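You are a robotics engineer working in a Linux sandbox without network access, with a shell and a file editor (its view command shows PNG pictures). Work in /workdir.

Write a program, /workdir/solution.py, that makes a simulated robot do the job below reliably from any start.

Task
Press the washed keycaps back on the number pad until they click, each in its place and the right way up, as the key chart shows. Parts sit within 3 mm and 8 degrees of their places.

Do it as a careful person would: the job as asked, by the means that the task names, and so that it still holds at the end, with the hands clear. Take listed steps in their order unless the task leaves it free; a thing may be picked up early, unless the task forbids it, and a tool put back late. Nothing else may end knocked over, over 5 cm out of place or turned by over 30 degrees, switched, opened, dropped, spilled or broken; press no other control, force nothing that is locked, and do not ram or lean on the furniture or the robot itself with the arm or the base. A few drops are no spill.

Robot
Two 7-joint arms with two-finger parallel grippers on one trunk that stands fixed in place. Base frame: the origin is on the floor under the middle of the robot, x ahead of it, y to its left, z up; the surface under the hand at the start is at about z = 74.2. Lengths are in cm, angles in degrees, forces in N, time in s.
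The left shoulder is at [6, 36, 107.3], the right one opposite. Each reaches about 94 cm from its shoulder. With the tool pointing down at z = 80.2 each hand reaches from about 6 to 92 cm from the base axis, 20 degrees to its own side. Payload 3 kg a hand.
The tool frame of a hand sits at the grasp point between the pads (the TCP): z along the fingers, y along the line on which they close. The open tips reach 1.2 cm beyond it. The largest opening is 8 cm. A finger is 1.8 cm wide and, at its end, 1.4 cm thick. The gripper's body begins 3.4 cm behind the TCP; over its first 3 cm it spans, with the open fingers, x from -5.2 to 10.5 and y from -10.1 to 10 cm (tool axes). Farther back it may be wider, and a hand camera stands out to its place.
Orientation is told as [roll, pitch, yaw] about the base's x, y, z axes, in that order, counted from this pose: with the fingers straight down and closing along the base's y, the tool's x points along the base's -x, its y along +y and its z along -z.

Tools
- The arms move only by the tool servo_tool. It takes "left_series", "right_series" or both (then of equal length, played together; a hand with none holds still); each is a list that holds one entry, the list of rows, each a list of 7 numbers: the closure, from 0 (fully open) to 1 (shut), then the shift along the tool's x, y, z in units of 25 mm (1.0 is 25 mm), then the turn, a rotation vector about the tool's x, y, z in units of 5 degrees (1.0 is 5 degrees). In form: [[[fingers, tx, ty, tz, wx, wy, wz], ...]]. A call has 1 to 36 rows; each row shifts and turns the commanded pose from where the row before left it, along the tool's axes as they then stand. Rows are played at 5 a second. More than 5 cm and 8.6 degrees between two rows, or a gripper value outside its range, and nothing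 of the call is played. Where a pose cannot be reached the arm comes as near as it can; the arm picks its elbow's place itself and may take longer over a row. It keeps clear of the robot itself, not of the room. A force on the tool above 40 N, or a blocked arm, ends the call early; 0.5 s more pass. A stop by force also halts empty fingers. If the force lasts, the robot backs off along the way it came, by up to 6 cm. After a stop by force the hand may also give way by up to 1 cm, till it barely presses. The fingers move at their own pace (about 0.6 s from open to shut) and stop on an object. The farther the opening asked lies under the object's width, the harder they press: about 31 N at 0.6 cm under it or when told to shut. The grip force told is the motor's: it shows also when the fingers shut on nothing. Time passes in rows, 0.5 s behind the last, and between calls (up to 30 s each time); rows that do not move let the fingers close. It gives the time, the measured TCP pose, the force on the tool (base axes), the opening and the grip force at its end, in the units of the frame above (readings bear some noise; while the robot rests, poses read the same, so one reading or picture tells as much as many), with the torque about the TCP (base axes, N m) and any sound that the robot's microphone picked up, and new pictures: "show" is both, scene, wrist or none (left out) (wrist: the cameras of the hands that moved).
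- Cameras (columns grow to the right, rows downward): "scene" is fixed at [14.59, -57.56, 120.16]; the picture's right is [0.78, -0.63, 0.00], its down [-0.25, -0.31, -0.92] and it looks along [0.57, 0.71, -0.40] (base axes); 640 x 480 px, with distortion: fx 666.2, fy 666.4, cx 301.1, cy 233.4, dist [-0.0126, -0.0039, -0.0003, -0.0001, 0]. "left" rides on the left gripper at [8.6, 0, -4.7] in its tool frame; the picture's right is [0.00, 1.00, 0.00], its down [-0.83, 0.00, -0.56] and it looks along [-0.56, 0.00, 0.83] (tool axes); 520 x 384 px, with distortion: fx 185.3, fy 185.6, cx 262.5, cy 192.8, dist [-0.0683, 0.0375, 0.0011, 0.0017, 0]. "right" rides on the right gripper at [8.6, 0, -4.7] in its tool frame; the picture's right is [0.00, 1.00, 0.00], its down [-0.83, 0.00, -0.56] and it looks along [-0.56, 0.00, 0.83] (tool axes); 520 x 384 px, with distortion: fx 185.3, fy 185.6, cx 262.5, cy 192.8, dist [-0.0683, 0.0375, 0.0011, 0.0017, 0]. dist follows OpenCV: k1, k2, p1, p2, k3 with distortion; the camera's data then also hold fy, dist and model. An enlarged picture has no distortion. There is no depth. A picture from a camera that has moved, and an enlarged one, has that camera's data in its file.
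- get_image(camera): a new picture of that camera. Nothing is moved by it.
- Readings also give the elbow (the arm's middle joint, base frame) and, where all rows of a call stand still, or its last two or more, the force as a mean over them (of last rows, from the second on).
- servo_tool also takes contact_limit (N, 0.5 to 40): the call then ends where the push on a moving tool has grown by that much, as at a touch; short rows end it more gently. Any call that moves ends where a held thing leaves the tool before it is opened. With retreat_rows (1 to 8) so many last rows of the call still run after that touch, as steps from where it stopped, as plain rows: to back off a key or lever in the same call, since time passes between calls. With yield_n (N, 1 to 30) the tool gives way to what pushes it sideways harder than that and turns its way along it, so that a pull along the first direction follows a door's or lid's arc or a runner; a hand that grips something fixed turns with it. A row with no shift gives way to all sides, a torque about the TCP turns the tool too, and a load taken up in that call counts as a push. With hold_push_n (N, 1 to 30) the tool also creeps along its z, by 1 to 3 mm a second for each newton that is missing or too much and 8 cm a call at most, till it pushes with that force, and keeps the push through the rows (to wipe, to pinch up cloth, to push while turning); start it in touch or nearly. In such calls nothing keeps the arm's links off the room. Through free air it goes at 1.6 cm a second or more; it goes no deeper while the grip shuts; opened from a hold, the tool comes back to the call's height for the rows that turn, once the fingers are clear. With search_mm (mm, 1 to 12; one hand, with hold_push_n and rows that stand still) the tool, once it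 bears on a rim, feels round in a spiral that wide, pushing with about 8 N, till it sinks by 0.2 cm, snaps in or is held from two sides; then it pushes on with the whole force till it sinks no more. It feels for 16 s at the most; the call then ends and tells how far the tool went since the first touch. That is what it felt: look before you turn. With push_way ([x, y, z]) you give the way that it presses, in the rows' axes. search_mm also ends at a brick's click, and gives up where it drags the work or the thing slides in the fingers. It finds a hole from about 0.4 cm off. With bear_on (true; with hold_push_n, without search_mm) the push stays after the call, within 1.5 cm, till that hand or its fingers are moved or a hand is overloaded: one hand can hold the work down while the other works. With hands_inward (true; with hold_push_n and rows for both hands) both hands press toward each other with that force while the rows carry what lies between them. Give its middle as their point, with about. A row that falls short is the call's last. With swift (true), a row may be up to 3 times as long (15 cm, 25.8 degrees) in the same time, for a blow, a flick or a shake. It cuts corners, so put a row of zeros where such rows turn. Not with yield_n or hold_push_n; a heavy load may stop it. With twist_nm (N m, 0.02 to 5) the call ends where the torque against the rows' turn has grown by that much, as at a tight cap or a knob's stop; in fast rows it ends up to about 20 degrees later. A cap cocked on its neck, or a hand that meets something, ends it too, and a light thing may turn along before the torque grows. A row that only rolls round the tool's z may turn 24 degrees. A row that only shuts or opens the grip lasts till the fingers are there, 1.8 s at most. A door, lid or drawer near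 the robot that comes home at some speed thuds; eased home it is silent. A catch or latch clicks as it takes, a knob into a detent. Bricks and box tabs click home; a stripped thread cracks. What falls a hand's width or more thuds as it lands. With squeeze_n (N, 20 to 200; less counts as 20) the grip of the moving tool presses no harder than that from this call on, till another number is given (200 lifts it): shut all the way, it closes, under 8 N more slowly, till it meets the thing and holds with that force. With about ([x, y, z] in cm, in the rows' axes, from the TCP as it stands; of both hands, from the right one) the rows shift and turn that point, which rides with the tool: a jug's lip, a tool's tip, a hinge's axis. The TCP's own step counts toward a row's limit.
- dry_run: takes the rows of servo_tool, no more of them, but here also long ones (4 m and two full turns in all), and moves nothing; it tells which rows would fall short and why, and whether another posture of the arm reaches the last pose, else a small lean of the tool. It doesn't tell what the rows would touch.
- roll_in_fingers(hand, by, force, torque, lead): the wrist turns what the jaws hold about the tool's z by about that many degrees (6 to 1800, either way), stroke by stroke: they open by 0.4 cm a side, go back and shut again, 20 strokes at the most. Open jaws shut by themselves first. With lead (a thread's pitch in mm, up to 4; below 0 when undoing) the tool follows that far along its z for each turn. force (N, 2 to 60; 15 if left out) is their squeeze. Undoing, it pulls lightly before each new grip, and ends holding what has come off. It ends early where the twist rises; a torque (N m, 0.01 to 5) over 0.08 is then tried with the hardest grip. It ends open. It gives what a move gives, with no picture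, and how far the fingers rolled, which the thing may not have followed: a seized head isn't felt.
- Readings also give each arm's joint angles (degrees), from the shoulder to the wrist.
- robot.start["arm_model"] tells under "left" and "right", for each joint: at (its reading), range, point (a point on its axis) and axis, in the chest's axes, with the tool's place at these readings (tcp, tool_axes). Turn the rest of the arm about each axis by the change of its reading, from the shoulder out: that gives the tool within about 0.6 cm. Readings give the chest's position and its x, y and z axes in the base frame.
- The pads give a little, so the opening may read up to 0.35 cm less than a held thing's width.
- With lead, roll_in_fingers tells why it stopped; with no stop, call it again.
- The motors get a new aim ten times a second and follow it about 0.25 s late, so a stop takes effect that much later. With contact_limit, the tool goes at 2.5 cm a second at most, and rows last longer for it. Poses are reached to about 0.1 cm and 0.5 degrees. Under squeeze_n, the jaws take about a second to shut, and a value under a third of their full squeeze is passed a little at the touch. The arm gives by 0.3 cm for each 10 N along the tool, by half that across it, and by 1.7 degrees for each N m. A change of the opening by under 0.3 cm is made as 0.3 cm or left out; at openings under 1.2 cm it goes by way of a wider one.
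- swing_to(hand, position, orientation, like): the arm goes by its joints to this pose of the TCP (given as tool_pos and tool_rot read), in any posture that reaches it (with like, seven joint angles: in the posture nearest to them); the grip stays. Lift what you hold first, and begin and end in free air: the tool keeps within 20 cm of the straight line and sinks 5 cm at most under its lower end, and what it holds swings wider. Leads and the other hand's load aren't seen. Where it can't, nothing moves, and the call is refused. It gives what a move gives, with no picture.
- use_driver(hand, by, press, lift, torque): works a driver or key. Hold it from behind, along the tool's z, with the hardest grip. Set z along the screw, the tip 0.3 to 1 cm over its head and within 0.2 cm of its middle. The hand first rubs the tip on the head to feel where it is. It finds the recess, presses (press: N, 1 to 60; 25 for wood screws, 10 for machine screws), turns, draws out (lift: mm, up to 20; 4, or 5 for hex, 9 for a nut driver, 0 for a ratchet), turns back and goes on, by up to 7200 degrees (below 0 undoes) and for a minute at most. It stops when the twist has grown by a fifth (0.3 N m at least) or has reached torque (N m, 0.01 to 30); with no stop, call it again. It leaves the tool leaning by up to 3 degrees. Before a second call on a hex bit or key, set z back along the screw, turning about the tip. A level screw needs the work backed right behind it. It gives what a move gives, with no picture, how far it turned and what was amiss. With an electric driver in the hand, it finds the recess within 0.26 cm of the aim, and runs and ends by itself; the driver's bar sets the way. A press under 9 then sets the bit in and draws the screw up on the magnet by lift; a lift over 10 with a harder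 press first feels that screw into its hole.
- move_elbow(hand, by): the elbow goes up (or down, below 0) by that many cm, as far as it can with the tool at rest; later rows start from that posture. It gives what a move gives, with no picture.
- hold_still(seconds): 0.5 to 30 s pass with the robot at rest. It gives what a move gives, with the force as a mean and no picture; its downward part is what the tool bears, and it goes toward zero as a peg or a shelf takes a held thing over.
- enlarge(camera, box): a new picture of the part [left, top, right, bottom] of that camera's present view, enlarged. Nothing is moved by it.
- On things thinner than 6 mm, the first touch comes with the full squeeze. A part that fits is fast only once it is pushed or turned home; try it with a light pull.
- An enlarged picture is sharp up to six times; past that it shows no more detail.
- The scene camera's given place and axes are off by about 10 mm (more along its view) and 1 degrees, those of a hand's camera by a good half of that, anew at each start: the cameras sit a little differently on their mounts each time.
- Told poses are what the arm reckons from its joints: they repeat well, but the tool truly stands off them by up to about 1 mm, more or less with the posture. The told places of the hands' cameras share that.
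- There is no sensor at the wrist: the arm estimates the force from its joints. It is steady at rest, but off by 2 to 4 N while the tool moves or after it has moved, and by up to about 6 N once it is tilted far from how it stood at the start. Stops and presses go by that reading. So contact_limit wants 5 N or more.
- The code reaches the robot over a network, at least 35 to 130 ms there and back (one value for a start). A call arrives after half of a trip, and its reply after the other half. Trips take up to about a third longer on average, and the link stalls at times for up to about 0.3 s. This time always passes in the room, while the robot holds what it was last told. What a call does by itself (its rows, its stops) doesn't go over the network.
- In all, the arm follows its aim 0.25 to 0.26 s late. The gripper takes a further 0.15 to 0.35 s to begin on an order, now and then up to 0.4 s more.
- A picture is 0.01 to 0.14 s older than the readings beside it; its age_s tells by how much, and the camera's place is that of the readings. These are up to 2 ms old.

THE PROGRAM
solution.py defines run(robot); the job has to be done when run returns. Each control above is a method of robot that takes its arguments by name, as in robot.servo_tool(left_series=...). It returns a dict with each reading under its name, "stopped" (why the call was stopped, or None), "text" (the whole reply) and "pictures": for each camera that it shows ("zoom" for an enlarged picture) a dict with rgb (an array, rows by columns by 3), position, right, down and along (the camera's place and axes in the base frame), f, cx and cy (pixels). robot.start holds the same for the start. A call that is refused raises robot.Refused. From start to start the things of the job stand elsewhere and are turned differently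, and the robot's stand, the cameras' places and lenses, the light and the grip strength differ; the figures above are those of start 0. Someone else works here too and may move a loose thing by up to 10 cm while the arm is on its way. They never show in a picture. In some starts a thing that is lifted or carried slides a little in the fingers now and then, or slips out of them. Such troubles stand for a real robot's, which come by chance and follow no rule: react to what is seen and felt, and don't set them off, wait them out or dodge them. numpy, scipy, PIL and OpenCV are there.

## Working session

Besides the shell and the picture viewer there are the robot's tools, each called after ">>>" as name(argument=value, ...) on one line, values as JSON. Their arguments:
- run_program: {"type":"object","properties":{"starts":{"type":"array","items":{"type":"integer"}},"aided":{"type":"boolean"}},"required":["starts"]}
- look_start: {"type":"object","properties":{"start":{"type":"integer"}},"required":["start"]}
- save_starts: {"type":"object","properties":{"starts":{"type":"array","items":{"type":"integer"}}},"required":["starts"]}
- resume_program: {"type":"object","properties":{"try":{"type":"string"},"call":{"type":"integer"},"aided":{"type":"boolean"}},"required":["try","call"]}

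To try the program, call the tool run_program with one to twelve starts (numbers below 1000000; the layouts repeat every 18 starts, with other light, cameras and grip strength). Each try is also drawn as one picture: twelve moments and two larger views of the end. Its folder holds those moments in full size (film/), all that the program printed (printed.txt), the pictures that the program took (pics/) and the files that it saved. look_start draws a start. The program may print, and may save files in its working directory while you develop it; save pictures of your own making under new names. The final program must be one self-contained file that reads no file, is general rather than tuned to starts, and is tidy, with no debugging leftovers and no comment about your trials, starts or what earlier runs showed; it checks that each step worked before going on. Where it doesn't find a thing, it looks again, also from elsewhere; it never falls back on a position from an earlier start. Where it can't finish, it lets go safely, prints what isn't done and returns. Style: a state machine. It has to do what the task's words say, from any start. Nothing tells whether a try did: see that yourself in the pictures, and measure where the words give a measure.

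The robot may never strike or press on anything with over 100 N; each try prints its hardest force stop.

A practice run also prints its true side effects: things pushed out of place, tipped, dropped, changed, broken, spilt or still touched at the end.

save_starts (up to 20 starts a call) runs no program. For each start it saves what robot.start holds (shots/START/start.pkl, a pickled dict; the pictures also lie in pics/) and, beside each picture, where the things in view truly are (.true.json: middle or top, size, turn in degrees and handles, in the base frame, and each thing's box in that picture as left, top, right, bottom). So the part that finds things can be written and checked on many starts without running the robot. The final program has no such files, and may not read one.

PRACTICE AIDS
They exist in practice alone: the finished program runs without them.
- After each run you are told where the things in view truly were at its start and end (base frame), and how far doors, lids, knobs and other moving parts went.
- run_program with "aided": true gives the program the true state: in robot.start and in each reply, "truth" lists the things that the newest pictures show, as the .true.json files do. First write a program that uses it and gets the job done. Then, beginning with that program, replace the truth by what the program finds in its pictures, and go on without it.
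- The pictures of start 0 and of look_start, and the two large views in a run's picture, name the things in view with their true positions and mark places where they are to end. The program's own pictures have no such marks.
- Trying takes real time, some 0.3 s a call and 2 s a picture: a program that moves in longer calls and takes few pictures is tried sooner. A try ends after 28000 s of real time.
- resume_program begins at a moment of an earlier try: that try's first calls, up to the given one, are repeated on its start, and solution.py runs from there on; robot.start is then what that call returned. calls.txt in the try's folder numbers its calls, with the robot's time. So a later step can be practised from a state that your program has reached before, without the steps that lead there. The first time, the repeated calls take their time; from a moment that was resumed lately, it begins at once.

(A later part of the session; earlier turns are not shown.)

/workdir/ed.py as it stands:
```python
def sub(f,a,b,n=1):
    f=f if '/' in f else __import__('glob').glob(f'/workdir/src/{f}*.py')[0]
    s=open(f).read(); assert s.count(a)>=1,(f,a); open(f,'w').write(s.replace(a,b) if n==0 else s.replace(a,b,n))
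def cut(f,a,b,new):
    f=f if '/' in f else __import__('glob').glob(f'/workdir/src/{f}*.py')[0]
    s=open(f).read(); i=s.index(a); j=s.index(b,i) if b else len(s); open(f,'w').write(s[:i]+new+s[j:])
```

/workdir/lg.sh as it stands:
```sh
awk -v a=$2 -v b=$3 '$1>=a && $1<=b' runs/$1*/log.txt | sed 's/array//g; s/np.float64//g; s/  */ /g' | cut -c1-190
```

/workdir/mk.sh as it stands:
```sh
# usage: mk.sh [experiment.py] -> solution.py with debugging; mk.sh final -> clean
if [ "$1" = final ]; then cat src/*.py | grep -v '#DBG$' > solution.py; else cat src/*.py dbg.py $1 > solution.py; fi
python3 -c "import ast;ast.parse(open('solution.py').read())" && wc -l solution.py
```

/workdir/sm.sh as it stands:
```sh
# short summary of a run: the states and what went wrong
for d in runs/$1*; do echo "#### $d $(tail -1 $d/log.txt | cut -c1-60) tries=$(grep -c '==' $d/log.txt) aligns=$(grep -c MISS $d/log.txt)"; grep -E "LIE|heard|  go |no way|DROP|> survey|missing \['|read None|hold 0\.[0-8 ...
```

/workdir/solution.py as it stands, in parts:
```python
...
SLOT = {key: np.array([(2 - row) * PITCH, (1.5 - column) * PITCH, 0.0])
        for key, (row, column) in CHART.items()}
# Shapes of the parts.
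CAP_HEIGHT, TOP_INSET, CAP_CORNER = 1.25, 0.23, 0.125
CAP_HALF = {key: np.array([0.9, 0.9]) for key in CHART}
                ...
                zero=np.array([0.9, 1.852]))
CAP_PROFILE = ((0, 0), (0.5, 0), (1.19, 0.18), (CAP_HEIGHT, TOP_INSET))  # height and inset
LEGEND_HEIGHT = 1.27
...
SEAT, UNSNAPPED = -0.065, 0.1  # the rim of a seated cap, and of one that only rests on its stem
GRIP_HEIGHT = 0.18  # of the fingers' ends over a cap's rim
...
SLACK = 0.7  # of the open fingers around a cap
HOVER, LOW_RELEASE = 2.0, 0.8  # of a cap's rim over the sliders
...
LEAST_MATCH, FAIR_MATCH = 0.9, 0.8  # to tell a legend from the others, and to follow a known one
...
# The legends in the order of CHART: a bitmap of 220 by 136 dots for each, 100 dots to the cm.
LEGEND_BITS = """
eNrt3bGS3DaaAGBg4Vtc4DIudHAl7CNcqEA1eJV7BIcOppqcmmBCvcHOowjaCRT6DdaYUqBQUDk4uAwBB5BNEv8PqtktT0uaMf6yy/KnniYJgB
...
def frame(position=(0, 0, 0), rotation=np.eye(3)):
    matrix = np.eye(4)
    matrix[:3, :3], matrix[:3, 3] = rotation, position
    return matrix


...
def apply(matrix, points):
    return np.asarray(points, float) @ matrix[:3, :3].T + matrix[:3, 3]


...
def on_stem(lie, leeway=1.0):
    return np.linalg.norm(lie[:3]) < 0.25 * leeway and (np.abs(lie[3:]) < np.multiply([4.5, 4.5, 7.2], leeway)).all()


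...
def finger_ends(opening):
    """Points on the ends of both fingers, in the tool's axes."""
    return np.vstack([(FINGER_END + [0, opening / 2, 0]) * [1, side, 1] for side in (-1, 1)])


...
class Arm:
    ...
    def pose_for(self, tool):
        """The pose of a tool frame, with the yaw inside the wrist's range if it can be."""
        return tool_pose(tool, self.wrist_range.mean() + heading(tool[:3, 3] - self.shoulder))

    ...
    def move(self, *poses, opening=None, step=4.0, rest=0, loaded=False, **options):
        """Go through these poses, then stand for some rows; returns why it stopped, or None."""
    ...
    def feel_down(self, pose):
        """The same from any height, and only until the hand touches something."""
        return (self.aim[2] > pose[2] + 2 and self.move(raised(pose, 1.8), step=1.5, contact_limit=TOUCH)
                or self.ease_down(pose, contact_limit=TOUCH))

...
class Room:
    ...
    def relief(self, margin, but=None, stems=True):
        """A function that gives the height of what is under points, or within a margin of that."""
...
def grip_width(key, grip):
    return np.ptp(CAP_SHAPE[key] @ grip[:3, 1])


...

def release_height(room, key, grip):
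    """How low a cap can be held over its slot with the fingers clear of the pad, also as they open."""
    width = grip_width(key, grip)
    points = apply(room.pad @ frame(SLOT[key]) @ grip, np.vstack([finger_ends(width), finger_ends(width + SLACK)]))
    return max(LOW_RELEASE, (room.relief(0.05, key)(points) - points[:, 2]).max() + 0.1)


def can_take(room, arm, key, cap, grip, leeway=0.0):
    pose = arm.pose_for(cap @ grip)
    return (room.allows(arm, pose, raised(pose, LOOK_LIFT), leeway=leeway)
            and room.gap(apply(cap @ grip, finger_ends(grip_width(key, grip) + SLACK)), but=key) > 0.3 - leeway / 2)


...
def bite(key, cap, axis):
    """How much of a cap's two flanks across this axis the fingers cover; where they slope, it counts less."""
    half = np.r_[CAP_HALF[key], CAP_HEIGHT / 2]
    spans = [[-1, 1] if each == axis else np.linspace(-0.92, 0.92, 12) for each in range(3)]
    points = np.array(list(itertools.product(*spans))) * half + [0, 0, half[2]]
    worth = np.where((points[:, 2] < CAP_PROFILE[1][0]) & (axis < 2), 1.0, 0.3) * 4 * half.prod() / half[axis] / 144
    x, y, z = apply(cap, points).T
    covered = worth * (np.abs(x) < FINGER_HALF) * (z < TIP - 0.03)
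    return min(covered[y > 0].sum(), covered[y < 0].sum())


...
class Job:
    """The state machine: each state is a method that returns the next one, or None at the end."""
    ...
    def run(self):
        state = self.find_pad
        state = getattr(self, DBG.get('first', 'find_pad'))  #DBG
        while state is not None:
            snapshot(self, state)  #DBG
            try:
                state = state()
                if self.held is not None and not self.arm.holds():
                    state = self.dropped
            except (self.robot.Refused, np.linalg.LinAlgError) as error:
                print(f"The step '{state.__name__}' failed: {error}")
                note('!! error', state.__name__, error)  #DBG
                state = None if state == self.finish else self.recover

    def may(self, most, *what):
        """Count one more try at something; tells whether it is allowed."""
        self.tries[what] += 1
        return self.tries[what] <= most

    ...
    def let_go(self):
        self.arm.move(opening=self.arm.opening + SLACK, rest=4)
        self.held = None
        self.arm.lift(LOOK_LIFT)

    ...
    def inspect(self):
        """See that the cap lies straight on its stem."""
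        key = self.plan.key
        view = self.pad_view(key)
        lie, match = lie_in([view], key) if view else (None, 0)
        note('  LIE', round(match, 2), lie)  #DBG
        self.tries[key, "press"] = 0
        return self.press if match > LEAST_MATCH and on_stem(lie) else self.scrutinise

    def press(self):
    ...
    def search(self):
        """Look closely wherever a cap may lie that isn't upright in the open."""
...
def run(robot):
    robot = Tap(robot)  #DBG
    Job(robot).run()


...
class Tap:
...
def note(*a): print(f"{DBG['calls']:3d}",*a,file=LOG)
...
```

```bash
cd /workdir && grep -E "!!|regain|put_back|scrutin|pinch|heard| pad 0 | go " runs/038*/log.txt | grep -v push | sed 's/  */ /g' | cut -c1-130; sh lg.sh 038 $(grep "three taken" runs/038*/log.txt | awk '{print $1}') 9999 | head -24; sh sm.sh 038
```

```text
175 !! moved (-1.9, 0, 0)
184 pad 0 0.19 [-0.01 -0.01 0.03 -0.01 -0. -0.02]
187 pad 0 0.21 [-0.01 -0. 0.04 0.01 0.01 -0.05]
187 > regain_pad star t=210
194 regained [954, 969, 973, 973] [ 1.91 -0.03 0.02 -0.18 0.1 -0.13]
240 !! three taken for loose
240 == three pinch_plan right [ 66.03 -2.93 77.62 0. 0. 179.64] []
246 heard ['heard: click, click']
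249 pad 0 0.01 [ 0. -0.01 -0. -0. 0. -0. ]
249 > put_back three t=287
252 > scrutinise three t=292
255 pad 0 0.08 [ 0.04 -0.04 0.07 -0.01 -0.11 -0.85]
261 scrutiny 2 1.0 [ 0.01 0.01 -0.18 0.17 -0.16 0.12]
267 !! moved (0, 0.5, 0)
276 pad 0 0.01 [-0.1 0.03 0.09 -0.01 0.01 -0.04]
279 pad 0 0.03 [-0.04 0.06 0.04 -0.03 0.01 0.01]
279 > regain_pad six t=327
286 regained [1389, 1408, 1413, 1389] [-0.02 -0.52 0.05 -0.1 0.14 0. ]
338 !! moved (-7, 5, -20)
347 pad 0 0.0 [ 0. 0. 0. 0. 0. 0.]
350 pad 0 0.0 [ 0. 0. 0. 0. 0. 0.]
350 > regain_pad enter t=411
357 regained [1905, 1918, 1907, 1903] [ 8.27 -2.32 -0.02 -0.09 0.01 19.85]
393 !! moved (2, 3, 8)
394 pad 0 0.0 [ 0. 0. 0. 0. 0. 0.]
394 > scrutinise minus t=467
397 pad 0 0.0 [ 0. 0. 0. 0. 0. 0.]
400 pad 0 0.0 [ 0. 0. 0. 0. 0. 0.]
403 pad 0 0.0 [-0. 0.03 0.03 0. -0. 0. ]
403 > regain_pad minus t=480
410 regained [1850, 1875, 1855, 1856] [-2.42 -2.68 -0.03 -0.25 0.26 -7.84]
410 > scrutinise minus t=483
419 scrutiny 3 1.0 [-0.01 0.01 -0.04 -0.12 -0.22 -0.45]
487 !! moved (0, 1.9, 0)
496 pad 0 0.01 [ 0.03 -0.03 0.04 0. -0. 0. ]
499 pad 0 0.04 [ 0.03 0.06 0.1 0.02 -0.03 -0.11]
499 > regain_pad five t=601
506 regained [2565, 2558, 2555, 2556] [ 0.02 -1.91 0.05 -0.24 -0.05 -0.16]
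623 !! moved (-3, 8, 15)
632 pad 0 0.0 [ 0. 0. 0. 0. 0. 0.]
635 pad 0 0.0 [ 0. 0. 0. 0. 0. 0.]
635 > regain_pad two t=783
641 regained [3868, 3795, 3797] [ 0.83 -8.48 0.04 -0.18 -0. -15. ]
662 !! moved (-1.9, 0, 0)
671 pad 0 0.15 [-0.06 0.01 0.08 0.01 -0.06 -0.72]
674 pad 0 0.14 [-0.04 0. 0.07 -0. -0.05 -0.67]
674 > regain_pad eight t=828
680 regained [3950, 3950, 3906] [ 1.9 -0.07 0. -0.12 0.12 -0.11]
704 > scrutinise minus t=866
715 scrutiny 3 1.0 [ 0. 0. -0.16 -0.03 -0.18 -0.34]
240 > choose three t=272
240 !! three taken for loose
240 == three pinch_plan right [ 66.03 -2.93 77.62 0. 0. 179.64] []
240 > reach three t=272
242 > grasp three t=279
245 down None [ 0.02 -0.01 0.08 0.2 0.1 -0.14]
246 heard ['heard: click, click']
247 pad 279 1.0 [ 0.05 0.01 -0.09 -0.08 -0.13 0.09]
249 pad 0 0.01 [ 0. -0.01 -0. -0. 0. -0. ]
249 > put_back three t=287
252 > scrutinise three t=292
255 pad 0 0.08 [ 0.04 -0.04 0.07 -0.01 -0.11 -0.85]
258 pad 564 0.9 [-0.24 -0.05 0.09 0.05 0.01 -0.97]
261 pad 801 0.95 [ 0.02 0.02 -0.08 0.25 0.02 -0.02]
261 scrutiny 2 1.0 [ 0.01 0.01 -0.18 0.17 -0.16 0.12]
261 > choose three t=307
261 == six make_plan right [ 0. 0. 1.38 0. 0. 0. ] None
261 > approach six t=307
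264 read six [ 56.18 -30.72 74.27] ('err', ([-0. , 0.03, -0.03]), (0.1), 0, 0)
267 read six [ 56.19 -30.77 74.17] ('err', ([-0.01, 0.01, 0.02]), (0.0), 0, 0)
267 both 2 [ 0. 0.02 -0.05] [ 56.2 -30.78 74.21] 0.0
267 > grasp six t=312
267 !! moved (0, 0.5, 0)
270 down None [ 0.03 0.02 0.05 0.1 0. 0.09]
#### runs/038_start13 724 > finish minus t=896 tries=19 aligns=17
175 !! moved (-1.9, 0, 0)
240 !! three taken for loose
246 heard ['heard: click, click']
267 !! moved (0, 0.5, 0)
338 !! moved (-7, 5, -20)
393 !! moved (2, 3, 8)
394 LIE 0 None
487 !! moved (0, 1.9, 0)
623 !! moved (-3, 8, 15)
662 !! moved (-1.9, 0, 0)
695 > review eight t=855
704 review doubts minus
```

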